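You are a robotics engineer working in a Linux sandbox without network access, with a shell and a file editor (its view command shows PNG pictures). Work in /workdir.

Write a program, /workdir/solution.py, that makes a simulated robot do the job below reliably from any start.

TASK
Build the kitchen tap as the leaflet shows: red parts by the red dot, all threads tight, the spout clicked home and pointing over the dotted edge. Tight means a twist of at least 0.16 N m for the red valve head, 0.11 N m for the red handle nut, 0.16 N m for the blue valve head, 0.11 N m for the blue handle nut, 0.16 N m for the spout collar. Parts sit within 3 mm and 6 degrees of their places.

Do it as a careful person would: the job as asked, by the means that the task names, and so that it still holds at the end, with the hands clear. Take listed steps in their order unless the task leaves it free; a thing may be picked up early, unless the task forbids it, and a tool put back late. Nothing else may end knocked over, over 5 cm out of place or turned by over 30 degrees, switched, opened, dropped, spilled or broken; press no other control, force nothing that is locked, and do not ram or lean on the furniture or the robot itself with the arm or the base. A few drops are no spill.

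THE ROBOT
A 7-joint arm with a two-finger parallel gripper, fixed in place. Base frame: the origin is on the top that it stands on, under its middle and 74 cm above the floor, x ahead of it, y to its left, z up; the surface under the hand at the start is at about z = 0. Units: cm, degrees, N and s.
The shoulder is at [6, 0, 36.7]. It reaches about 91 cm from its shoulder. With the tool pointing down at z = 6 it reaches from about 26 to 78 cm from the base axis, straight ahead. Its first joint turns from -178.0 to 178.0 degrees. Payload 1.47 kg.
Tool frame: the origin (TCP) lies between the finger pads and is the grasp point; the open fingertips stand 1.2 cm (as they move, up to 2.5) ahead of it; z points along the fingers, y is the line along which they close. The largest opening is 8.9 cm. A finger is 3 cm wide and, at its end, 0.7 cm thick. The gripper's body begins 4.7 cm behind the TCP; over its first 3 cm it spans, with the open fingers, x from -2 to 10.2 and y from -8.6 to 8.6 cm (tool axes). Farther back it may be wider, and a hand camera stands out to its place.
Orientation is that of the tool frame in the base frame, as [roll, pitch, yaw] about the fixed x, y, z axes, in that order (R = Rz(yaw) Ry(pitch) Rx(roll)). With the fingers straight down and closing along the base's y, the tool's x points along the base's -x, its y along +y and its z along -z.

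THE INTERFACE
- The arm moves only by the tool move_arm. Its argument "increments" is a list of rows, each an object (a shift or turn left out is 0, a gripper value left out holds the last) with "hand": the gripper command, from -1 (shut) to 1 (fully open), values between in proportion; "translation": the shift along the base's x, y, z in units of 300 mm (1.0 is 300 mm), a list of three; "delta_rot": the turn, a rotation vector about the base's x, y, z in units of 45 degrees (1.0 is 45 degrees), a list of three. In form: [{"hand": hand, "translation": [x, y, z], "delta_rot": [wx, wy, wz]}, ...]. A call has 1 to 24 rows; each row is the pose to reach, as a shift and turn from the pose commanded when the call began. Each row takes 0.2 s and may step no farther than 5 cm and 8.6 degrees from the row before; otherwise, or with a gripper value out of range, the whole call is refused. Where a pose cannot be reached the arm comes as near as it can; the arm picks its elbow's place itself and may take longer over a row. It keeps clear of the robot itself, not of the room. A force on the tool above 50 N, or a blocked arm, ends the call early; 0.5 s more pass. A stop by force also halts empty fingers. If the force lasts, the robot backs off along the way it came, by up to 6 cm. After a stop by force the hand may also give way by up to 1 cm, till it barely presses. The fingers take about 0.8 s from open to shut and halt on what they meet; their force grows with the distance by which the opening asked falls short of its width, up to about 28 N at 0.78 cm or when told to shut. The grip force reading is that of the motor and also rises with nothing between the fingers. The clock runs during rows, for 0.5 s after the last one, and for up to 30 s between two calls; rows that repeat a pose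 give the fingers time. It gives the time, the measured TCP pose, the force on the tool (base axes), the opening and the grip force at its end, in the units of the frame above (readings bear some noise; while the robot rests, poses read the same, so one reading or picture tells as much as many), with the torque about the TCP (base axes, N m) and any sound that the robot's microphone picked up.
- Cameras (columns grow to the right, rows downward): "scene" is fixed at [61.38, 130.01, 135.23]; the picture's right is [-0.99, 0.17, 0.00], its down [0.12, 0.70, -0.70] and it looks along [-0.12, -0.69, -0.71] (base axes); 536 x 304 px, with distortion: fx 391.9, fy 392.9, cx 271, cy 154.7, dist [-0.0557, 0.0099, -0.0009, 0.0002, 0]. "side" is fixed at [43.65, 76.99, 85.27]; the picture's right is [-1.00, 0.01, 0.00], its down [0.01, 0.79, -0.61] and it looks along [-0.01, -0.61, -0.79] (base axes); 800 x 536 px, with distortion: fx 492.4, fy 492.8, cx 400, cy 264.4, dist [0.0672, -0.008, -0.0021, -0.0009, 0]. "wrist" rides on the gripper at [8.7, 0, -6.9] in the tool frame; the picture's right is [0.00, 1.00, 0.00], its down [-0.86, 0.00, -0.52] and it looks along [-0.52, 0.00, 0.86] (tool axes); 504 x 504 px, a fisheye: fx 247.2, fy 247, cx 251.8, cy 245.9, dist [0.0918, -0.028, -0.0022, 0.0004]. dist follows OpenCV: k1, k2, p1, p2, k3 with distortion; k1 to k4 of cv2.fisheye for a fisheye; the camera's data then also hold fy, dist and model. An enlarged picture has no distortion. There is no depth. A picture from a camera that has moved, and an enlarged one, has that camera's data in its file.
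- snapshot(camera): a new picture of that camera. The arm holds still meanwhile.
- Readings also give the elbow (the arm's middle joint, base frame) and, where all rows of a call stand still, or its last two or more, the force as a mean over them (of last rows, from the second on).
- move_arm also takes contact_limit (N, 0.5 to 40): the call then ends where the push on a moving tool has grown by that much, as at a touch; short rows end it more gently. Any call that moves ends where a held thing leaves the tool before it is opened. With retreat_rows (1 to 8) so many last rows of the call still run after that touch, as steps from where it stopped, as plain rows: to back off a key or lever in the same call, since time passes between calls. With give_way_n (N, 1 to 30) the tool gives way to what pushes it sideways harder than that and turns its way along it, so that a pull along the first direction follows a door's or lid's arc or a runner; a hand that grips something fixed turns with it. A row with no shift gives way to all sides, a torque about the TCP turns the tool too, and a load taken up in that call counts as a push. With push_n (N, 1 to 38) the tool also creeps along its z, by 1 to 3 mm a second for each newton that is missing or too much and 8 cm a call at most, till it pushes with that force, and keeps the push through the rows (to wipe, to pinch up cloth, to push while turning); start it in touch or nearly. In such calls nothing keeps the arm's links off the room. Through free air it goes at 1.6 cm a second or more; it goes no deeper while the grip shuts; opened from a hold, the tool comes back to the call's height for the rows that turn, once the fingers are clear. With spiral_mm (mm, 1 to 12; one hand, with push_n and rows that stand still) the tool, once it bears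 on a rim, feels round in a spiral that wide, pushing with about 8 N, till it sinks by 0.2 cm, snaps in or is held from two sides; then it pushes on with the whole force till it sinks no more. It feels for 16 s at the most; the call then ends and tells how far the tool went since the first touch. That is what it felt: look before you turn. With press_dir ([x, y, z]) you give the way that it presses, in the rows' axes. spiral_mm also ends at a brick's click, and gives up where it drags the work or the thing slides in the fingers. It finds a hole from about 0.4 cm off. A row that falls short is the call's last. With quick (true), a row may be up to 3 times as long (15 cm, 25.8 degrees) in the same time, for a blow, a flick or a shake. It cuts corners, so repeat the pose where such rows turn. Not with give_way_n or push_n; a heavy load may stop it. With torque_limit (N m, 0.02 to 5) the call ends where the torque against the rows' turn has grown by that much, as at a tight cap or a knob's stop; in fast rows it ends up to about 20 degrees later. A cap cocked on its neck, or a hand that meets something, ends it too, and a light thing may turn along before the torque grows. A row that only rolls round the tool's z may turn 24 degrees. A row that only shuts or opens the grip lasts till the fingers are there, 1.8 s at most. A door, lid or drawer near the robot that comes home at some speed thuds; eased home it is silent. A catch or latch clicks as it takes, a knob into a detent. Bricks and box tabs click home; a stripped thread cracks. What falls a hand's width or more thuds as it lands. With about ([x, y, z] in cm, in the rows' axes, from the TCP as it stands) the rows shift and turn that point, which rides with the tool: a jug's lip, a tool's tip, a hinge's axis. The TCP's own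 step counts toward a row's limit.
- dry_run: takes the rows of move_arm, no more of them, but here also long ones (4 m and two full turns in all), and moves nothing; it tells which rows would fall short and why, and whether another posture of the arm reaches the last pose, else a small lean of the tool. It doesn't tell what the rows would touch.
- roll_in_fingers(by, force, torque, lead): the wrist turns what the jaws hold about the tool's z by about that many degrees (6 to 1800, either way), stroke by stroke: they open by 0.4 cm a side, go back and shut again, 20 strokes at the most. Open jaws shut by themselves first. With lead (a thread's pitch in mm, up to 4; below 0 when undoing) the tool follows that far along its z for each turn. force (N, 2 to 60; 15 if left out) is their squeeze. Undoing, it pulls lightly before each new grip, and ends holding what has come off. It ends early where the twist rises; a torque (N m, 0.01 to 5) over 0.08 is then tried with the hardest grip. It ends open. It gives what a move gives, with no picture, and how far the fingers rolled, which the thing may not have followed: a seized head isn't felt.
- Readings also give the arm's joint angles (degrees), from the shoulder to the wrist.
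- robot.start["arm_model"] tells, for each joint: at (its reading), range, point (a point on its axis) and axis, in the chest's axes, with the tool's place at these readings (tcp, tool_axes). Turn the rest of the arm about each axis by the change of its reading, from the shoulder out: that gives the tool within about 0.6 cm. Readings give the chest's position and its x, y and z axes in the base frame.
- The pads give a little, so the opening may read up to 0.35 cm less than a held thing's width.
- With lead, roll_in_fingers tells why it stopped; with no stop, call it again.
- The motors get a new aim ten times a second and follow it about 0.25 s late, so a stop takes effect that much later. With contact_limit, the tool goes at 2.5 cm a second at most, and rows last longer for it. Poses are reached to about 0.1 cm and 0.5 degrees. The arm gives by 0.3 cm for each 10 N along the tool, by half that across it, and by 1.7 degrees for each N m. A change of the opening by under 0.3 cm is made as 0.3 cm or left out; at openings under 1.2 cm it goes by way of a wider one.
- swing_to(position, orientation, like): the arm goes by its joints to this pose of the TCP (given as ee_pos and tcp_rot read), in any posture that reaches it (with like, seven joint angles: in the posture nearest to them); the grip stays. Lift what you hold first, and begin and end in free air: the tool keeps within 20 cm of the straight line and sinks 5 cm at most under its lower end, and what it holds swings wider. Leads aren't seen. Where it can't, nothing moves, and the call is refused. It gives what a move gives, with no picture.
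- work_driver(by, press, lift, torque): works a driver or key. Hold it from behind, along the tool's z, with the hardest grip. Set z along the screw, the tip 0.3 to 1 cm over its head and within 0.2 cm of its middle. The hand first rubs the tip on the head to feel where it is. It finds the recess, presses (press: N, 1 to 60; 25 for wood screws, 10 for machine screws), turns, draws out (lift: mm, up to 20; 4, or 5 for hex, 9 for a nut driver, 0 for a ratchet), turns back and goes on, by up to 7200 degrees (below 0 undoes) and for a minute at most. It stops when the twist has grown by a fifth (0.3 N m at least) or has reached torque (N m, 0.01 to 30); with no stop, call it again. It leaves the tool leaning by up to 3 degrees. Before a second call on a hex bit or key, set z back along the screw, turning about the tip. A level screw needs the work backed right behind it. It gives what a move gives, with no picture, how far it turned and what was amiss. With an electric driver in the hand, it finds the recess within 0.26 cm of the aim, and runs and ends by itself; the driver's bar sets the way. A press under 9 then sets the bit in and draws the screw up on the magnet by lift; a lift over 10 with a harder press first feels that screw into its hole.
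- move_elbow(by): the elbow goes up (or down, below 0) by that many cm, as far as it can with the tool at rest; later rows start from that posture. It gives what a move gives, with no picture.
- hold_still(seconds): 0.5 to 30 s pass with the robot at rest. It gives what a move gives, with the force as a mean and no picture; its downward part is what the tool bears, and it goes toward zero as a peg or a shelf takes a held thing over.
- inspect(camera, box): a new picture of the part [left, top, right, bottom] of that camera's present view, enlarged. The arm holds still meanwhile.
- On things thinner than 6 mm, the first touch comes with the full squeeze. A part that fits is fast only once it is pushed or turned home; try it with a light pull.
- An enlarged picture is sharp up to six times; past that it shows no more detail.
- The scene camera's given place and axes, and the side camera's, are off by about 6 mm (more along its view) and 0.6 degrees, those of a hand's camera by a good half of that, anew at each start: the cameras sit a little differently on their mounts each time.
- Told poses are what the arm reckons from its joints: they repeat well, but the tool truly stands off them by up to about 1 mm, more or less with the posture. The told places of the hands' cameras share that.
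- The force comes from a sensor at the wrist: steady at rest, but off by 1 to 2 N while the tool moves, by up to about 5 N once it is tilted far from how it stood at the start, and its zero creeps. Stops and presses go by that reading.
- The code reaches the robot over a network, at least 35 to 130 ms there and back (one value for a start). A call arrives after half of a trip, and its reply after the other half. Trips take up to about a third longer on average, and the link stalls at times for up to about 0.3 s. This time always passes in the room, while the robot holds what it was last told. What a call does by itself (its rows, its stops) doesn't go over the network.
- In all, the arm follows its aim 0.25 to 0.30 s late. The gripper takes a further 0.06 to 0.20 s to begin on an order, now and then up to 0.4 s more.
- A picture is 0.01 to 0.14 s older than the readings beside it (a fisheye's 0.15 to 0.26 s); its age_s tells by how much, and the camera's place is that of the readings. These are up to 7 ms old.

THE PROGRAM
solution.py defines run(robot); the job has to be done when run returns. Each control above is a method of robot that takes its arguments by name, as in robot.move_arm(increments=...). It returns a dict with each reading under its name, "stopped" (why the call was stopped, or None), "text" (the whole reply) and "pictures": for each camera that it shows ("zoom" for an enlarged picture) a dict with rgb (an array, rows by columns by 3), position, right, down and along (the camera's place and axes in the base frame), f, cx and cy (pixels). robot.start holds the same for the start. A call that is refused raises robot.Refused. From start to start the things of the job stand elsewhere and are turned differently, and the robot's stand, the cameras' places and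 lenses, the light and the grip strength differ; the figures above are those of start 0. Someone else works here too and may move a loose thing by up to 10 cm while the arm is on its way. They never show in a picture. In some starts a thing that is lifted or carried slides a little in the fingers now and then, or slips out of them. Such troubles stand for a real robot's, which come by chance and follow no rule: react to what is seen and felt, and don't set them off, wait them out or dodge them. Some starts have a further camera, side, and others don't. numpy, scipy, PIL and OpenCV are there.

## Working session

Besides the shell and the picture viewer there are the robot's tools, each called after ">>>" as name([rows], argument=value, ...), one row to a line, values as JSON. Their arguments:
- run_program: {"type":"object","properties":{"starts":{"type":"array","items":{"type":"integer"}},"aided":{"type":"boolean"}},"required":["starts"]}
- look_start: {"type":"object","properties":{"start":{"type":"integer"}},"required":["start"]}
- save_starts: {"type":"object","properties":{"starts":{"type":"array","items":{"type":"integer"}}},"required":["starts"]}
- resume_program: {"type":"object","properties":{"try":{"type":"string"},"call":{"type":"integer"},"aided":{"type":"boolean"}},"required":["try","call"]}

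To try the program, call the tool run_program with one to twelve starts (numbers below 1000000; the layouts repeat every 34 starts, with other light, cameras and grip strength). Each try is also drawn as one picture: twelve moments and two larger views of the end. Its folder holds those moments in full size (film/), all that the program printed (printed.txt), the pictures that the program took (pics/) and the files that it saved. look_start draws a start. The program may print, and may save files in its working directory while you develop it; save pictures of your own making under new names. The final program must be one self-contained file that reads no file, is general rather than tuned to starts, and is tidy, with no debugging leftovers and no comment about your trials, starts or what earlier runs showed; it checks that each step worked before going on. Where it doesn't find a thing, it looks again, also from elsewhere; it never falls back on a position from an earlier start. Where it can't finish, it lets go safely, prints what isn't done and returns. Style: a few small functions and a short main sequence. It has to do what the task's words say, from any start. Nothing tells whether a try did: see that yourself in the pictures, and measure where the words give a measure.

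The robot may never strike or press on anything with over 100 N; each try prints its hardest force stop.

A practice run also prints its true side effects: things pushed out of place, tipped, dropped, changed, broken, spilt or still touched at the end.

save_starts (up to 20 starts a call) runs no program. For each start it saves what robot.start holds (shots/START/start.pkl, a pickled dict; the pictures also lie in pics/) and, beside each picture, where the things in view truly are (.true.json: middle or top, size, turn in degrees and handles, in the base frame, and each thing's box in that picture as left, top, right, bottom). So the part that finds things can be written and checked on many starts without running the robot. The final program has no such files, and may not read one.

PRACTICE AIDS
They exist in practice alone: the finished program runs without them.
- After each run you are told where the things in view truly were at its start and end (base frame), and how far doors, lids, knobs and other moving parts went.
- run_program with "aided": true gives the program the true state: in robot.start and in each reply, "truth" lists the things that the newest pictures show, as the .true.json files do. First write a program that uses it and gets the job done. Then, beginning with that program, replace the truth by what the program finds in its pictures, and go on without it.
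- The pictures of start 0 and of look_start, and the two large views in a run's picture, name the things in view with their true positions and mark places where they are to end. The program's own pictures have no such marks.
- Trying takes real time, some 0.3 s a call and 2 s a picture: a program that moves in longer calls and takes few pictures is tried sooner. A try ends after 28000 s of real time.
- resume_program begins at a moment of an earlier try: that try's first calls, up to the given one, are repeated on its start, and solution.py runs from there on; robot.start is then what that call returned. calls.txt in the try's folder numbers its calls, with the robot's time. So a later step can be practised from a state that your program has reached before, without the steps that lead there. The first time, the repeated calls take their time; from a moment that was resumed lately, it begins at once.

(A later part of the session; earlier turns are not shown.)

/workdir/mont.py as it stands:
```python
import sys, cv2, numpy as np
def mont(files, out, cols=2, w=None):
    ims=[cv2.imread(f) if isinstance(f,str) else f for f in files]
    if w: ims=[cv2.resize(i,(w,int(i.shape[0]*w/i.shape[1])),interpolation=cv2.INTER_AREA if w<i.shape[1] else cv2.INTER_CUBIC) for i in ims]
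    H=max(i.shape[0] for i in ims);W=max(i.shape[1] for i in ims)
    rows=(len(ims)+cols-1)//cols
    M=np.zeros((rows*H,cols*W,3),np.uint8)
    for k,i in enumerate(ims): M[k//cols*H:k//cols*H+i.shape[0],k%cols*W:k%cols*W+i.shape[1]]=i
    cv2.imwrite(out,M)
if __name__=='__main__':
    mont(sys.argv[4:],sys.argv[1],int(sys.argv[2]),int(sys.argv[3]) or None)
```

>>> run_program(starts=[0,13,11,12])

```text
start 0: the program crashed; ended at 565 s after 511 calls; force stops 0; side effects: none; picture: runs/014_start0/film.png
truly, at the start (base frame, cm): chrome rosette middle [41.8, 43.0, 0.6], turned 83.0 degrees; fibre gasket middle [52.5, 28.4, 2.2], turned -135.0 degrees; chrome rosette middle [26.9, 21.2, 0.6], turned 96.0 degrees; fibre gasket middle [47.2, 23.1, 2.2], turned -135.0 degrees; chrome rosette middle [50.9, 4.5, 1.8], turned 82.0 degrees; fibre gasket middle [41.9, 17.8, 2.2], turned -135.0 degrees; valve plunger middle [53.5, 12.5, 3.1], turned -144.0 degrees; chrome shroud middle [34.0, -25.3, 2.8], turned -157.0 degrees; cross handle middle [16.8, -18.5, 2.0], turned -135.0 degrees; valve plunger middle [51.9, 20.2, 3.1], turned -166.0 degrees; chrome shroud middle [10.2, -43.6, 3.3], turned 42.0 degrees; cross handle middle [10.5, -24.9, 2.0], turned -135.0 degrees; red valve head middle [35.0, 4.5, 1.3], turned -82.0 degrees; red handle nut middle [28.6, -2.1, 0.8], turned -2.0 degrees; blue valve head middle [43.6, 12.4, 2.3], turned 52.0 degrees; blue handle nut middle [6.4, -18.0, 2.0], turned -135.0 degrees
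truly, at the end (base frame, cm): chrome rosette middle [43.3, -2.3, 5.3], turned 39.0 degrees; fibre gasket middle [52.5, 28.4, 2.2], turned -135.0 degrees; chrome rosette middle [30.6, -15.0, 5.3], turned 15.0 degrees; fibre gasket middle [47.2, 23.1, 2.2], turned -135.0 degrees; chrome rosette middle [36.9, -8.6, 5.3], turned 68.0 degrees; fibre gasket middle [41.9, 17.8, 2.2], turned -135.0 degrees; valve plunger middle [43.3, -2.3, 7.8], turned -159.0 degrees; chrome shroud middle [34.0, -25.3, 2.8], turned -157.0 degrees; cross handle middle [16.8, -18.5, 2.0], turned -135.0 degrees; valve plunger middle [30.6, -15.0, 7.8], turned 135.0 degrees; chrome shroud middle [10.2, -43.6, 3.3], turned 42.0 degrees; cross handle middle [10.5, -24.9, 2.0], turned -135.0 degrees; red valve head middle [35.0, 4.5, 1.3], turned -82.0 degrees; red handle nut middle [28.6, -2.1, 0.8], turned -2.0 degrees; blue valve head middle [43.6, 12.4, 2.3], turned 52.0 degrees; spout collar middle [22.9, -36.2, 1.0], turned 36.0 degrees
The rosette is not home yet
The rosette is not home yet
The rosette is not home yet
Traceback (most recent call last):
  File "solution.py", line 1672, in run
    fit_part(arm, bench, name, side)
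    ~~~~~~~~^^^^^^^^^^^^^^^^^^^^^^^^
  File "solution.py", line 1644, in fit_part
    take(arm, bench, thing, views, plan)
    ~~~~^^^^^^^^^^^^^^^^^^^^^^^^^^^^^^^^
  File "solution.py", line 1420, in take
    say('  last look', place_of(thing.pose), 'moved', place_of(thing.pose - before), agreement(last, shape, thing.pose), 'hold', place_of(plan.hold), 'tool', polar(thing.pose @ plan.hold), plan.onto_tap)  #D
    ~~~^^^^^^^^^^^^^^^^^^^^^^^^^^^^^^^^^^^^^^^^^^^^^^^^^^^^^^^^^^^^^^^^^^^^^^^^^^^^^^^^^^^^^^^^^^^^^^^^^^^^^^^^^^^^^^^^^^^^^^^^^^^^^^^^^^^^^^^^^^^^^^^^^^^^^^^^^^^^^^^^^^^^^^^^^^^^^^^^^^^^^^^^^^^^^^^^^^^^
  File "/workdir/dbg.py", line 11, in say
    if time.time()-T0>LIMIT[0] or troubles[0]>=LIMIT[1]: raise RuntimeError('dev limit')
                                                         ^^^^^^^^^^^^^^^^^^^^^^^^^^^^^^^
RuntimeError: dev limit

start 13: the program crashed; ended at 575 s after 503 calls; force stops 0; side effects: tap rose0 is still touched; picture: runs/014_start13/film.png
truly, at the start (base frame, cm): chrome rosette middle [70.7, 35.1, 1.8], turned 96.0 degrees; fibre gasket middle [66.0, 42.8, 2.2], turned -134.0 degrees; chrome rosette middle [73.2, 47.0, 1.2], turned 6.0 degrees; fibre gasket middle [60.9, 37.4, 2.2], turned -134.0 degrees; chrome rosette middle [42.5, 17.0, 0.6], turned 129.0 degrees; fibre gasket middle [55.7, 32.0, 2.2], turned -134.0 degrees; valve plunger middle [67.5, 29.4, 3.1], turned -159.0 degrees; chrome shroud middle [9.4, -19.9, 2.8], turned 129.0 degrees; cross handle middle [31.0, -4.4, 2.0], turned -135.0 degrees; valve plunger middle [64.0, 32.6, 3.1], turned -39.0 degrees; chrome shroud middle [44.1, -15.3, 2.8], turned -21.0 degrees; cross handle middle [24.6, -10.7, 2.0], turned -135.0 degrees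; red valve head middle [51.1, 22.8, 1.3], turned 47.0 degrees; red handle nut middle [38.0, 8.1, 0.8], turned 116.0 degrees; blue valve head middle [63.7, 23.9, 2.3], turned -79.0 degrees; blue handle nut middle [20.6, -3.9, 2.0], turned -135.0 degrees
truly, at the end (base frame, cm): chrome rosette middle [45.1, -0.9, 7.7], turned 75.0 degrees; fibre gasket middle [66.0, 42.8, 2.2], turned -134.0 degrees; chrome rosette middle [73.2, 47.0, 1.2], turned 6.0 degrees; fibre gasket middle [60.9, 37.4, 2.2], turned -134.0 degrees; chrome rosette middle [42.5, 17.0, 0.6], turned 129.0 degrees; fibre gasket middle [55.7, 32.0, 2.2], turned -134.0 degrees; valve plunger middle [67.5, 29.4, 3.1], turned -159.0 degrees; chrome shroud middle [9.4, -19.9, 2.8], turned 129.0 degrees; cross handle middle [31.0, -4.4, 2.0], turned -135.0 degrees; valve plunger middle [64.0, 32.6, 3.1], turned -39.0 degrees; chrome shroud middle [44.1, -15.3, 2.8], turned -21.0 degrees; cross handle middle [24.6, -10.7, 2.0], turned -135.0 degrees; red valve head middle [51.1, 22.8, 1.3], turned 47.0 degrees; red handle nut middle [38.0, 8.1, 0.8], turned 116.0 degrees; blue valve head middle [63.7, 23.9, 2.3], turned -79.0 degrees; blue handle nut middle [20.6, -3.9, 2.0], turned -135.0 degrees
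The rosette is not home yet
The rosette is not home yet
The rosette is not home yet
Trying again: the rosette does not go home
The rosette is not home yet
The rosette is not home yet
The rosette is not home yet
Trying again: the rosette does not go home
The rosette is not home yet
Traceback (most recent call last):
  File "solution.py", line 1672, in run
    fit_part(arm, bench, name, side)
    ~~~~~~~~^^^^^^^^^^^^^^^^^^^^^^^^
  File "solution.py", line 1647, in fit_part
    elif fit_held(arm, bench, plan, side):
         ~~~~~~~~^^^^^^^^^^^^^^^^^^^^^^^^
  File "solution.py", line 1604, in fit_held
    height = insert(arm, bench, plan.goal)
  File "solution.py", line 1522, in insert
    height = lower(arm, foot_of(arm.held), seat + peck - Z * 0.05)
  File "solution.py", line 1508, in lower
    say('     ', error, push) if norm(push) > 2 else 0  #D
    ~~~^^^^^^^^^^^^^^^^^^^^^^
  File "/workdir/dbg.py", line 11, in say
    if time.time()-T0>LIMIT[0] or troubles[0]>=LIMIT[1]: raise RuntimeError('dev limit')
                                                         ^^^^^^^^^^^^^^^^^^^^^^^^^^^^^^^
RuntimeError: dev limit

start 11: the program crashed; ended at 609 s after 484 calls; force stops 2, the hardest at 53 N; side effects: tap gasket1 is still touched; picture: runs/014_start11/film.png
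truly, at the start (base frame, cm): chrome rosette middle [32.3, 5.4, 1.8], turned -86.0 degrees; fibre gasket middle [17.0, 7.2, 2.2], turned -90.0 degrees; chrome rosette middle [35.9, 16.9, 0.6], turned -118.0 degrees; fibre gasket middle [17.0, -0.3, 2.2], turned -90.0 degrees; chrome rosette middle [11.8, -22.0, 0.6], turned -66.0 degrees; fibre gasket middle [17.0, -7.8, 2.2], turned -90.0 degrees; valve plunger middle [27.7, -4.6, 3.1], turned -21.0 degrees; chrome shroud middle [41.5, -63.1, 2.8], turned -123.0 degrees; cross handle middle [25.0, -51.2, 2.0], turned -90.0 degrees; valve plunger middle [23.7, -0.1, 3.1], turned 3.0 degrees; chrome shroud middle [40.4, -46.0, 2.1], turned 126.0 degrees; cross handle middle [25.0, -60.2, 2.0], turned -90.0 degrees; red valve head middle [22.6, 16.3, 1.3], turned 167.0 degrees; red handle nut middle [20.4, -76.6, 0.8], turned 5.0 degrees; blue valve head middle [25.0, -9.5, 4.5], turned -90.0 degrees; blue handle nut middle [17.3, -58.2, 2.0], turned -90.0 degrees
truly, at the end (base frame, cm): chrome rosette middle [32.2, -39.1, 5.3], turned -162.0 degrees; fibre gasket middle [16.8, 7.0, 2.2], turned -87.0 degrees; chrome rosette middle [32.2, -21.0, 5.3], turned 149.0 degrees; fibre gasket middle [17.2, -0.5, 2.2], turned -88.0 degrees; chrome rosette middle [32.2, -30.1, 5.3], turned -36.0 degrees; fibre gasket middle [16.8, -8.1, 2.2], turned -91.0 degrees; valve plunger middle [32.3, -21.0, 7.8], turned -52.0 degrees; chrome shroud middle [41.5, -63.1, 2.8], turned -123.0 degrees; cross handle middle [25.0, -51.2, 2.0], turned -90.0 degrees; valve plunger middle [32.1, -39.0, 7.8], turned -57.0 degrees; chrome shroud middle [40.4, -46.0, 2.1], turned 126.0 degrees; cross handle middle [25.0, -60.2, 2.0],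 turned -90.0 degrees; red valve head middle [22.6, 16.3, 1.3], turned 167.0 degrees; red handle nut middle [20.4, -76.6, 0.8], turned 5.0 degrees; blue valve head middle [24.8, -9.7, 4.5], turned -90.0 degrees; blue handle nut middle [17.3, -58.2, 2.0], turned -90.0 degrees
Trying again: the rosette is no longer where it was
Looking for the rosette again
Trying again: the fingers did not close on the gasket
Trying again: the fingers did not close on the gasket
Trying again: there is no free way for the arm
Traceback (most recent call last):
  File "solution.py", line 1647, in fit_part
    elif fit_held(arm, bench, plan, side):
         ~~~~~~~~^^^^^^^^^^^^^^^^^^^^^^^^
  File "solution.py", line 1604, in fit_held
    height = insert(arm, bench, plan.goal)
  File "solution.py", line 1519, in insert
    bring(arm, bench, shift(Z * (kind.entry + 1.2 - kind.seat)) @ goal)
    ~~~~~^^^^^^^^^^^^^^^^^^^^^^^^^^^^^^^^^^^^^^^^^^^^^^^^^^^^^^^^^^^^^^
  File "solution.py", line 1466, in bring
    arm.travel(pose @ inverse(arm.held.pose), bench.obstacles())
    ~~~~~~~~~~^^^^^^^^^^^^^^^^^^^^^^^^^^^^^^^^^^^^^^^^^^^^^^^^^^
  File "solution.py", line 1047, in travel
    if not self.follow(free_way(self.aim, pose, obstacles, np.vstack([balls, self.held.balls()]) if self.held else balls)):
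                       ~~~~~~~~^^^^^^^^^^^^^^^^^^^^^^^^^^^^^^^^^^^^^^^^^^^^^^^^^^^^^^^^^^^^^^^^^^^^^^^^^^^^^^^^^^^^^^^^^^
  File "solution.py", line 1001, in free_way
    raise Trouble("there is no free way for the arm")
<run_path>.Trouble: there is no free way for the arm

During handling of the above exception, another exception occurred:

Traceback (most recent call last):
  File "solution.py", line 1672, in run
    fit_part(arm, bench, name, side)
    ~~~~~~~~^^^^^^^^^^^^^^^^^^^^^^^^
  File "solution.py", line 1656, in fit_part
    say('TROUBLE', trouble)  #D
    ~~~^^^^^^^^^^^^^^^^^^^^
  File "/workdir/dbg.py", line 11, in say
    if time.time()-T0>LIMIT[0] or troubles[0]>=LIMIT[1]: raise RuntimeError('dev limit')
                                                         ^^^^^^^^^^^^^^^^^^^^^^^^^^^^^^^
RuntimeError: dev limit

start 12: the program crashed; ended at 467 s after 417 calls; force stops 0; side effects: tap gasket0 is still touched; picture: runs/014_start12/film.png
truly, at the start (base frame, cm): chrome rosette middle [32.3, 63.0, 1.8], turned -15.0 degrees; fibre gasket middle [17.0, 67.2, 2.2], turned -90.0 degrees; chrome rosette middle [0.9, 71.5, 0.6], turned 41.0 degrees; fibre gasket middle [17.0, 59.7, 2.2], turned -90.0 degrees; chrome rosette middle [4.0, 48.8, 0.6], turned 64.0 degrees; fibre gasket middle [17.0, 52.2, 2.2], turned -90.0 degrees; valve plunger middle [25.0, 62.9, 3.1], turned -90.0 degrees; chrome shroud middle [40.7, -5.4, 2.8], turned -157.0 degrees; cross handle middle [25.0, 8.8, 2.0], turned -90.0 degrees; valve plunger middle [25.0, 56.5, 3.1], turned -90.0 degrees; chrome shroud middle [35.2, 9.8, 4.0], turned 83.0 degrees; cross handle middle [25.0, -0.2, 2.0], turned -90.0 degrees; red valve head middle [26.4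, 77.1, 1.3], turned -88.0 degrees; red handle nut middle [41.4, 4.4, 0.8], turned -51.0 degrees; blue valve head middle [25.0, 50.5, 4.5], turned -90.0 degrees; blue handle nut middle [17.3, 1.8, 2.0], turned -90.0 degrees
truly, at the end (base frame, cm): chrome rosette middle [32.2, 30.1, 5.3], turned -30.0 degrees; fibre gasket middle [17.0, 67.2, 3.2], turned -90.0 degrees; chrome rosette middle [32.2, 39.0, 5.3], turned 12.0 degrees; fibre gasket middle [17.0, 59.7, 2.2], turned -90.0 degrees; chrome rosette middle [32.2, 21.1, 5.3], turned 19.0 degrees; fibre gasket middle [17.0, 52.2, 2.2], turned -90.0 degrees; valve plunger middle [32.2, 21.0, 7.8], turned -119.0 degrees; chrome shroud middle [40.7, -5.4, 2.8], turned -157.0 degrees; cross handle middle [25.0, 8.8, 2.0], turned -90.0 degrees; valve plunger middle [32.2, 39.0, 7.8], turned -105.0 degrees; chrome shroud middle [35.2, 9.8, 4.0], turned 83.0 degrees; cross handle middle [25.0, -0.2, 2.0], turned -90.0 degrees; red valve head middle [26.4, 77.1, 1.3], turned -88.0 degrees; red handle nut middle [41.4, 4.4, 0.8], turned -51.0 degrees; blue valve head middle [25.0, 50.5, 4.5], turned -90.0 degrees; blue handle nut middle [17.3, 1.8, 2.0], turned -90.0 degrees
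The rosette is not home yet
Trying again: there is no free way for the arm
Traceback (most recent call last):
  File "solution.py", line 1647, in fit_part
    elif fit_held(arm, bench, plan, side):
         ~~~~~~~~^^^^^^^^^^^^^^^^^^^^^^^^
  File "solution.py", line 1604, in fit_held
    height = insert(arm, bench, plan.goal)
  File "solution.py", line 1519, in insert
    bring(arm, bench, shift(Z * (kind.entry + 1.2 - kind.seat)) @ goal)
    ~~~~~^^^^^^^^^^^^^^^^^^^^^^^^^^^^^^^^^^^^^^^^^^^^^^^^^^^^^^^^^^^^^^
  File "solution.py", line 1466, in bring
    arm.travel(pose @ inverse(arm.held.pose), bench.obstacles())
    ~~~~~~~~~~^^^^^^^^^^^^^^^^^^^^^^^^^^^^^^^^^^^^^^^^^^^^^^^^^^
  File "solution.py", line 1047, in travel
    if not self.follow(free_way(self.aim, pose, obstacles, np.vstack([balls, self.held.balls()]) if self.held else balls)):
                       ~~~~~~~~^^^^^^^^^^^^^^^^^^^^^^^^^^^^^^^^^^^^^^^^^^^^^^^^^^^^^^^^^^^^^^^^^^^^^^^^^^^^^^^^^^^^^^^^^^
  File "solution.py", line 1001, in free_way
    raise Trouble("there is no free way for the arm")
<run_path>.Trouble: there is no free way for the arm

During handling of the above exception, another exception occurred:

Traceback (most recent call last):
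  File "solution.py", line 1672, in run
    fit_part(arm, bench, name, side)
    ~~~~~~~~^^^^^^^^^^^^^^^^^^^^^^^^
  File "solution.py", line 1657, in fit_part
    recover(arm, bench)
    ~~~~~~~^^^^^^^^^^^^
  File "solution.py", line 1629, in recover
    return put_aside(arm, bench)
  File "solution.py", line 1494, in put_aside
    raise Lost(f"there is no room to set the {thing.name} down")
<run_path>.Lost: there is no room to set the gasket down
```

```bash
cd /workdir; grep -v "^      \|\[k \|^places" runs/014_start13/log.txt | cut -c1-250 | head -40; echo; grep -v "\[k \|^places" runs/014_start13/log.txt | grep -m1 -A22 "in hand" | cut -c1-200
```

```text
tap seen 0.23
tap seen 0.49
tap [51.07  5.53  0.  ] 44.49 0.68
sheets [(array([29.23, -9.8 ]), 0.46)] spout 0.49
== rosette -1 clock 68.3 real 247
  examined rosette [34.73  7.17  2.07] [('rosette', 0.39, 0, 0.37), ('rosette', 0.35, 179, 0.37), ('collar', 0.19, 2, 0.33), ('shroud', 0.12, 93, 1.26)]
  bedded 0.54 [-0.    0.01  0.02] 0.39 0.39
  last look [70.75 35.18  1.79] moved [0.07 0.06 0.02] 0.77 hold [-0.19 -0.11  1.87] tool [73.47 28.51  3.66  0.19 -6.99  1.48] True
  gripped 5.56 off [0.03 0.04 0.04] F [-0.3  0.   0.5]
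  in hand (array([-0.01,  0.04,  0.01]), array([-0.06,  0.01, -0.01]), 0.66) (array([-0.01,  0.04,  0.01]), array([-0.1 ,  0.05, -0.01]), 0.65) (array([-0.11,  0.02,  0.09]), array([-0.69, -0.86, -0.08]), 0.54)
  peck [0. 0.] height 4.88 off [0.04 0.01] F [-1.6 -0.7  7. ]
  felt rosette 4.74 off [ 0.03 -0.02] open 3.96
  pressed 5.04
  gripped 5.56 off [ 0.02 -0.01 -0.03] F [ 0.  -0.2  0.2]
  in hand (array([-0.02,  0.01,  0.  ]), array([-0.3 ,  1.47, -0.03]), 0.15) (array([-0.01,  0.01, -0.03]), array([-2.2 ,  2.3 , -0.24]), 0.18) (array([-0.24, -0.  ,  0.72]), array([ 0.29, -2.53,  0.04]), 0.18)
  peck [0. 0.] height 5.29 off [-0.01 -0.03] F [-3.1  0.5  8.1]
  felt rosette 4.75 off [-0.05  0.01] open 3.96
  pressed 5.03
  gripped 5.56 off [ 0.07 -0.02 -0.03] F [ 0.1 -0.1 -0.2]
  in hand (array([0.  , 0.01, 0.06]), array([-0.15,  1.11, -0.02]), 0.17) (array([0.  , 0.01, 0.06]), array([-0.61,  1.27, -0.07]), 0.16) (array([-0.09, -0.01,  0.45]), array([-0.88, -1.24, -0.11]), 0.54)
  peck [0. 0.] height 4.74 off [-0.   -0.01] F [-0.9  1.2  6.2]
  felt rosette 4.74 off [ 0.05 -0.04] open 3.96
  pressed 5.08
  gripped 5.56 off [-0.03 -0.03 -0.08] F [0.  0.1 0. ]
TROUBLE the rosette does not go home
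  in hand (array([ 0.04,  0.01, -0.03]), array([-0.08,  1.76, -0.01]), 0.18) (array([ 0.1 ,  0.01, -0.1 ]), array([-0.26,  2.93, -0.03]), 0.2) (array([-0.02, -0.01,  0.55]), array([-0.41, -0.69, -0.04]), 0.52)
  set down [ 0.01  0.06 -0.88] at [-23.64  -2.38   1.78] 19.89
  examined rosette [-23.64  -2.38   1.78] [('rosette', 0.36, 3, 0.2), ('rosette', 0.36, 170, 0.2), ('collar', 0.16, 18, 0.14), ('collar', 0.13, 17, 0.58)]
  bedded 3.3 [ 0.03  0.01 -0.01] 0.36 0.37
  last look [ 36.01 -12.9    1.75] moved [ 0.01 -0.    0.03] 0.7 hold [0.   0.   1.74] tool [ 32.67 -23.25   3.49  -0.19   0.19  -6.82] True
  gripped 5.53 off [0.02 0.01 0.01] F [0.2 0.2 0.1]
  in hand (array([-0.01,  0.03, -0.03]), array([ 0.1 ,  0.27, -0.  ]), 0.62) (array([-0.01,  0.03, -0.03]), array([ 0.13,  0.12, -0.  ]), 0.61) (array([-0.34,  0.02,  0.17]), array([-0.12,  2.39,  0.  ]), 0.45)
  peck [0. 0.] height 5.0 off [0.01 0.02] F [-3.   0.   8.5]
  felt rosette 4.74 off [0.08 0.04] open 3.96
  pressed 5.04
  gripped 5.43 off [ 0.   -0.08 -0.09] F [0.  0.1 0.4]
  in hand (array([-0.02,  0.01, -0.06]), array([-0.12,  0.14, -0.  ]), 0.17) (array([ 0.03,  0.01, -0.16]), array([-0.29, -0.22,  0.  ]), 0.17) (array([-0.32, -0.05,  0.9 ]), array([ 0.79, -2.81,  0.02]), 0.32)
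  peck [0. 0.] height 6.79 off [0.1  0.02] F [0.  1.3 7.1]
  peck [0.07 0.  ] height 6.77 off [0.09 0.03] F [-3.1 -0.2  7.6]
  peck [0.04 0.06] height 6.72 off [0.11 0.11] F [-3.3 -0.5  7.3]

  in hand (array([-0.01,  0.04,  0.01]), array([-0.06,  0.01, -0.01]), 0.66) (array([-0.01,  0.04,  0.01]), array([-0.1 ,  0.05, -0.01]), 0.65) (array([-0.11,  0.02,  0.09]), array([-0.69, -0.86, -0.0
      [-0.02 -0.01 -0.16] [-1.4 -0.3  4.8]
      [-0.04 -0.01 -0.16] [-1.5 -0.6  7.2]
  peck [0. 0.] height 4.88 off [0.04 0.01] F [-1.6 -0.7  7. ]
  felt rosette 4.74 off [ 0.03 -0.02] open 3.96
      [-0.05  0.02 -0.28] [-1.4 -0.1  4.1]
      [-0.05  0.   -0.25] [-3.7  0.1 11.2]
  pressed 5.04
  gripped 5.56 off [ 0.02 -0.01 -0.03] F [ 0.  -0.2  0.2]
  in hand (array([-0.02,  0.01,  0.  ]), array([-0.3 ,  1.47, -0.03]), 0.15) (array([-0.01,  0.01, -0.03]), array([-2.2 ,  2.3 , -0.24]), 0.18) (array([-0.24, -0.  ,  0.72]), array([ 0.29, -2.53,  0.0
      [ 0.03  0.01 -1.83] [-2.6 -0.7  1. ]
      [ 0.02  0.03 -0.98] [-2.6 -0.1  0.7]
      [ 0.01  0.03 -0.54] [-2.1  0.4  5.9]
      [ 0.01  0.03 -0.54] [-3.3  0.6  8.5]
  peck [0. 0.] height 5.29 off [-0.01 -0.03] F [-3.1  0.5  8.1]
  felt rosette 4.75 off [-0.05  0.01] open 3.96
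      [ 0.04 -0.01 -0.3 ] [-1.5  0.1  4.6]
      [ 0.04 -0.01 -0.28] [-3.8  0.   9.9]
  pressed 5.03
  gripped 5.56 off [ 0.07 -0.02 -0.03] F [ 0.1 -0.1 -0.2]
  in hand (array([0.  , 0.01, 0.06]), array([-0.15,  1.11, -0.02]), 0.17) (array([0.  , 0.01, 0.06]), array([-0.61,  1.27, -0.07]), 0.16) (array([-0.09, -0.01,  0.45]), array([-0.88, -1.24, -0.11]), 0
      [ 0.02  0.01 -0.09] [-0.6  0.7  5.5]
      [ 0.02  0.01 -0.09] [-0.7  0.5  5.5]
```

```bash
cd /workdir; grep -v "^      \|\[k \|^places" runs/014_start11/log.txt | cut -c1-230 | tail -n +6
```

```text
== rosette -1 clock 74.5 real 239
  examined rosette [35.35 -0.06  1.7 ] [('rosette', 0.59, 0, 0.1), ('rosette', 0.29, 174, 0.13), ('collar', 0.21, 24, 0.67), ('collar', 0.21, 24, 0.81)]
  bedded 0.43 [-0.   -0.    0.01] 0.59 0.61
  last look [32.23  5.4   1.74] moved [0.   0.01 0.01] 0.77 hold [-0.    0.    1.74] tool [26.78 11.62  3.48  0.18 -0.05  3.39] True
  gripped 5.47 off [ 0.02 -0.02 -0.  ] F [0.1 0.2 0.1]
  in hand (array([-0.04,  0.02,  0.  ]), array([-0.14, -0.08,  0.  ]), 0.62) (array([-0.05,  0.02,  0.01]), array([-0.29, -0.23, -0.  ]), 0.61) (array([-0.06,  0.02,  0.02]), array([-0.13, -0.3 ,  0.  ]), 0.63)
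  peck [0. 0.] height 4.87 off [ 0.05 -0.06] F [-0.7  0.8  6.4]
  felt rosette 4.69 off [ 0.05 -0.  ] open 3.99
== rosette 0 clock 171.5 real 371
  examined rosette [ 7.96 20.51  0.53] [('rosette', 0.7, 0, 0.11), ('rosette', 0.51, 179, 0.11), ('collar', 0.17, 20, 0.86), ('shroud', 0.17, 92, 2.08)]
  bedded 0.42 [ 0.    0.   -0.01] 0.7 0.7
  last look [ 11.68 -22.02   0.55] moved [0.01 0.01 0.01] 0.74 hold [0.   0.   1.74] tool [ 22.73 -75.51   2.29  -0.37  -0.22   0.5 ] True
  gripped 5.51 off [-0.02 -0.   -0.02] F [ 0.1 -0.4  0. ]
  in hand (array([-0.04,  0.01, -0.01]), array([ 0.28,  0.1 , -0.  ]), 0.58) (array([-0.06,  0.  ,  0.01]), array([ 0.53, -0.03, -0.  ]), 0.58) (array([-0.07,  0.01,  0.02]), array([ 0.46, -0.15, -0.01]), 0.58)
  peck [0. 0.] height 4.92 off [ 0.03 -0.02] F [-1.5  1.8  7.9]
  felt rosette 4.66 off [-0.02  0.01] open 4.03
== rosette 1 clock 238.2 real 478
  examined rosette [46.95 -3.59  0.43] [('rosette', 0.66, 0, 0.14), ('rosette', 0.45, 179, 0.14), ('collar', 0.18, 11, 0.54), ('collar', 0.17, 20, 1.28)]
  bedded 0.27 [0. 0. 0.] 0.66 0.65
  last look [35.84 16.92  0.54] moved [-0. -0. -0.] 0.08 hold [-0.    0.    1.74] tool [34.31 29.56  2.29  0.05  0.18 15.44] True
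TROUBLE the rosette is no longer where it was
  examined rosette [46.92 -3.53  0.55] []
  examined rosette [49.03  1.82  0.27] [('rosette', 0.67, 0, 0.37), ('rosette', 0.46, 179, 0.37), ('collar', 0.18, 19, 0.82)]
  bedded 0.07 [ 0. -0.  0.] 0.67 0.67
  last look [30.32 18.9   0.55] moved [-0.01  0.   -0.  ] 0.74 hold [-0.    0.    1.74] tool [30.79 37.85  2.3   0.05 -0.17  7.15] True
  gripped 5.43 off [0.08 0.01 0.01] F [-0.5 -0.6  3.3]
  in hand (array([-0.08,  0.  ,  0.  ]), array([-0.07,  0.36,  0.  ]), 0.57) (array([-0.11,  0.  ,  0.02]), array([-0.15,  0.09,  0.  ]), 0.57) (array([-0.11,  0.  ,  0.03]), array([-0.11,  0.08,  0.  ]), 0.57)
  peck [0. 0.] height 4.97 off [ 0.04 -0.01] F [-1.7  0.4  7.9]
  felt rosette 4.68 off [-0.09 -0.  ] open 3.95
== plunger -1 clock 397.1 real 798
  examined plunger [29.61  8.47  3.23] [('plunger', 0.55, 0, 0.3)]
  bedded 0.49 [ 0.    0.   -0.01] 0.55 0.52
  last look [23.62 -0.08  3.11] moved [-0.01  0.02  0.01] 0.77 hold [0.22 0.   3.27] tool [17.86 -0.23  6.38 -0.09  7.42  0.21] True
  gripped 0.61 off [ 0.05 -0.   -0.01] F [-0.4 -0.6  0.3]
  in hand (array([-0.05,  0.05,  0.06]), array([ 0.2 ,  0.74, -0.02]), 0.47) (array([-0.16,  0.06,  0.21]), array([ 0.86,  1.82, -0.1 ]), 0.58) (array([0.09, 0.02, 0.95]), array([  0.  , -31.35,   0.  ]), 0.28)
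  peck [0. 0.] height 5.86 off [-0.06  0.01] F [-0.1 -0.4 -0.2]
  felt plunger 5.9 off [ 0.08 -0.07] open 0.0
== plunger 1 clock 457.2 real 915
  examined plunger [25.33  4.69  3.01] [('plunger', 0.48, 0, 0.19)]
  bedded 0.08 [-0.   -0.   -0.01] 0.48 0.48
  last look [27.62 -4.6   3.16] moved [ 0.01 -0.    0.  ] 0.7 hold [0.   0.   3.28] tool [ 22.12 -12.     6.44  -0.03   0.33  -3.  ] True
  gripped 0.61 off [ 0.03  0.01 -0.07] F [-0.1 -0.8  0.7]
  in hand (array([-0.01,  0.02,  0.14]), array([ 0.53,  0.74, -0.  ]), 0.49) (array([-0.2 ,  0.02,  0.37]), array([1.03, 2.87, 0.01]), 0.51) (array([0.09, 0.  , 0.75]), array([  0.28, -16.38,   0.04]), 0.37)
  peck [0. 0.] height 5.92 off [ 0.07 -0.03] F [ 0.9 -1.6  1.8]
  felt plunger 5.9 off [ 0.01 -0.01] open 0.0
== gasket -1 clock 516.9 real 1028
  examined gasket [37.17 15.4   2.08] [('gasket', 0.63, 0, 0.12), ('gasket', 0.6, 2, 0.11), ('collar', 0.18, 28, 0.48), ('collar', 0.15, 24, 0.53)]
  bedded 0.7 [0. 0. 0.] 0.63 0.63
  last look [16.95  7.21  2.19] moved [-0.    0.03  0.06] 0.63 hold [1.05 0.   2.28] tool [ 14.    31.01   4.46   7.15  12.24 -31.03] True
    short stopped in row 1: the force on the tool passed its limit at 50 N (the readings are from after the stop); the commanded pose is now the measured one stops so far: 1, the hardest at 50 N
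  gripped 0.0 off [-0.01  0.03 -0.04] F [-0.3 -0.6  0. ]
TROUBLE the fingers did not close on the gasket
  examined gasket [22.19 15.26  2.  ] [('gasket', 0.58, 0, 0.16), ('gasket', 0.45, 4, 0.2), ('collar', 0.15, 5, 1.81), ('collar', 0.15, 19, 0.39)]
  bedded 0.81 [ 0. -0.  0.] 0.58 0.57
  last look [16.92 -7.77  2.15] moved [0.01 0.01 0.  ] 0.56 hold [1.02 0.   2.18] tool [ 14.26 -33.02   4.32  -7.93  12.17  33.02] True
    short stopped in row 1: the held thing left the tool; the commanded pose is now the measured one stops so far: 1, the hardest at 50 N
  gripped 0.0 off [-0.    0.02  0.05] F [ 0.1 -0.8  2.5]
TROUBLE the fingers did not close on the gasket
  examined gasket [29.64 15.51  1.93] [('gasket', 0.61, 0, 0.38), ('gasket', 0.44, 3, 0.3), ('collar', 0.19, 22, 0.38), ('collar', 0.18, 17, 0.61)]
  bedded 0.57 [-0.    0.   -0.01] 0.61 0.61
  last look [16.74 -0.55  2.19] moved [ 0. -0.  0.] 0.57 hold [1.43 0.   2.18] tool [12.2  -2.59  4.36 -0.55 14.31  2.64] True
  gripped 2.55 off [ 0.02  0.04 -0.03] F [ 2.4 -2.3 26.2]
    short stopped in row 1: the force on the tool passed its limit at 53 N (the readings are from after the stop); the commanded pose is now the measured one stops so far: 2, the hardest at 53 N
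TROUBLE there is no free way for the arm
```

```bash
cd /workdir; ls runs/014_start11/k | tail -8; grep -n "gasket" -A3 runs/014_start11/log.txt | grep "\[k"; tail -12 runs/014_start11/calls.txt; ls runs/014_start11/film; f=$(ls runs/014_start11/k/*.jpg | tail -9); python3 mont.py t.png 5 300 $f $(ls runs/014_start11/film/* | tail -1)
```

```text
030.jpg
030.pkl
031.jpg
031.pkl
032.jpg
032.pkl
033.jpg
033.pkl
9-   [k 1 ]
43-   [k 14 ]
80-   [k 26 ]
88-   [k 29 ]
96-   [k 32 ]
473 591.4 s inspect
474 592.9 s dry_run
475 594.4 s move_arm
476 598.9 s move_arm
477 600.2 s move_elbow
478 601.4 s hold_still
479 601.5 s inspect
480 605.3 s move_arm
481 606.2 s move_arm
482 607.0 s move_arm
483 608.3 s move_arm
484 609.0 s move_arm
00_0s.png
01_24s.png
02_56s.png
03_73s.png
04_129s.png
05_163s.png
06_204s.png
07_259s.png
08_344s.png
09_404s.png
10_505s.png
11_609s.png
```

View /workdir/t.png

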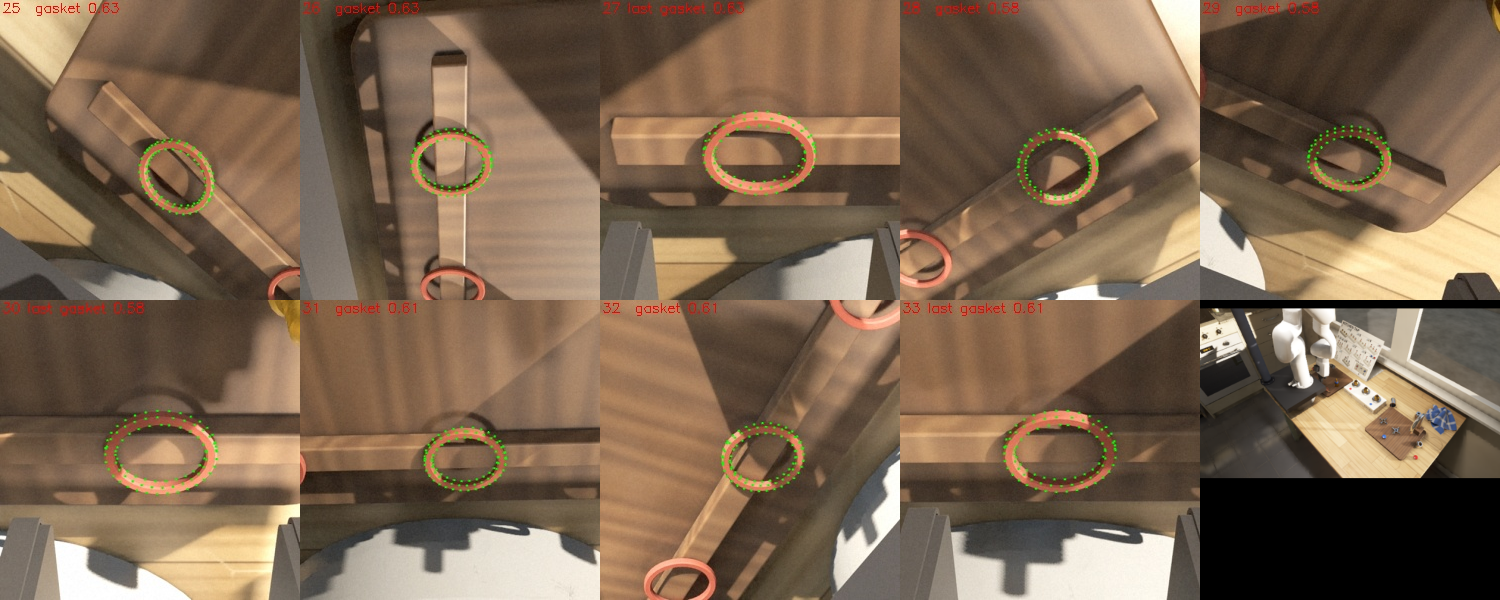

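```bash
cd /workdir; cat > lg.sh <<'E'
#!/bin/sh
# compact view of a log
grep -v "^      \|\[k \|^places" runs/$1/log.txt | sed -e 's/array(//g; s/\])/]/g; s/  */ /g; s/\[ /[/g; s/ \]/]/g; s/ ,/,/g; s/\b0\.\([0-9]\)/.\1/g; s/-0\.\([],  ]\)/0\1/g' -e "s/'//g" | cut -c1-${2:-200}
E
chmod +x lg.sh; ./lg.sh 014_start12 | grep "==\|exam\|bedded\|felt\|TROU\|short\|peck" | cut -c1-150| tail -32; ./lg.sh 014_start0 | grep "exam\|TROU\|short\|sheets" | cut -c1-150; grep places runs/014_start0/log.txt | cut -c1-900
```

```text
== rosette -1 clock 65.6 real 225
 examined rosette [18.81 28.32 .56] [(rosette, .62, 0, .13), (rosette, .45, 179, .12), (collar, .17, 28, 1.16), (collar, .17, 24, .75)]
 bedded .22 [0. 0. 0.] .62 .62
 peck [0. 0.] height 4.95 off [-.03 .02] F [-1.3 -1.8 8.6]
 felt rosette 4.67 off [.03 0.] open 4.0
== rosette 0 clock 158.2 real 354
 examined rosette [33. -.03 1.55] [(rosette, .71, 0, .17), (rosette, .46, 179, .19), (collar, .17, 34, 1.92), (collar, .16, 169, .5)]
 bedded .52 [0 0. 0.] .71 .71
 peck [0. 0.] height 4.98 off [.04 .08] F [-.9 -1.8 7.5]
 felt rosette 4.68 off [-.05 -.05] open 3.95
== rosette 1 clock 220.3 real 464
 examined rosette [41.52 31.41 .5] [(rosette, .64, 0, .12), (rosette, .41, 177, .13), (collar, .18, 32, 1.3), (collar, .18, 174, .97)]
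 bedded .31 [0. 0. 0.] .64 .64
 peck [0. 0.] height 4.88 off [-.03 .04] F [-2.2 -2.2 7.1]
 felt rosette 4.7 off [.03 .03] open 4.0
 peck [0. 0.] height 5.98 off [-.02 -.03] F [-2.2 -2.7 6.6]
 felt rosette 4.68 off [-.01 0.] open 3.95
== plunger -1 clock 331.7 real 676
 examined plunger [32.89 7.29 3.01] [(plunger, .55, 0, .1)]
 bedded .39 [0 0 0] .55 .55
 peck [0. 0.] height 5.93 off [0. .04] F [.9 1.2 1.4]
 felt plunger 5.87 off [0. -.01] open .0
== plunger 1 clock 386.7 real 798
 examined plunger [26.66 7.31 3.09] [(plunger, .65, 0, .19)]
 bedded .45 [0 0. 0] .65 .65
 peck [0. 0.] height 6.17 off [.05 .02] F [-.2 -.4 7.]
 felt plunger 5.88 off [.09 .07] open .0
== gasket -1 clock 443.9 real 915
 examined gasket [37.22 15.36 1.96] [(gasket, .63, 0, .24), (gasket, .36, 11, .12), (collar, .16, 28, .36), (collar, .15, 21, .69)]
 bedded .8 [0 0 0] .63 .64
TROUBLE there is no free way for the arm
sheets [([27.2, -7.51], .3)] spout .69
 examined rosette [14.03 28.15 .49] [(rosette, .53, 0, .08), (rosette, .39, 179, .08), (collar, .19, 18, 1.24), (shroud, .13, 96, 1.41)]
 examined rosette [19.19 -.63 1.64] [(rosette, .6, 0, .07), (rosette, .41, 172, .16), (shroud, .19, 12, 1.86), (shroud, .18, 11, 1.62)]
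 examined rosette [40.01 32.83 .67] [(rosette, .55, 0, .16), (rosette, .41, 174, .26), (collar, .2, 2, .51), (collar, .2, 170, .37)]
 examined plunger [31.01 9.85 3.] [(plunger, .58, 0, .1)]
 examined plunger [26.6 3.19 2.71] [(plunger, .58, 0, .37)]
 examined gasket [22.19 15.2 2.14] [(gasket, .44, 3, .1), (gasket, .54, 2, .09), (collar, .14, 28, .75), (red nut, .22, 174, .63)]
places 37 [('spout', [-38.4, -1.1, 14.6], 2, 0.69), ('blue head', [19.5, 10.1, 2.2], 106, 0.54), ('shroud', [-13.8, -9.7, 2.7], 3, 0.52), ('rosette', [14.0, 28.2, 0.5], 2, 0.55), ('shroud', [-43.7, -5.8, 3.3], 20, 0.49), ('rosette', [19.2, -0.6, 1.6], 2, 0.52), ('rosette', [40.0, 32.8, 0.7], 2, 0.46), ('gasket', [22.2, 15.2, 2.1], 1, 0.56), ('gasket', [37.2, 15.2, 2.1], 3, 0.56), ('red nut', [-1.3, 10.5, 0.8], 10, 0.55), ('collar', [-29.4, -9.6, 0.9], 2, 0.47), ('plunger', [31.0, 9.9, 3.0], 0, 0.46), ('gasket', [29.7, 15.2, 2.1], 0, 0.52), ('red head', [7.9, 10.5, 1.2], 97, 0.32), ('plunger', [26.6, 3.2, 2.7], 2, 0.39), ('handle', [-21.3, 7.2, 1.9], 10, 0.39), ('handle', [-30.2, 7.1, 2.0], 4, 0.34), ('blue nut', [-28.3, 15.0, 2.0], 2, 0.33)]
```

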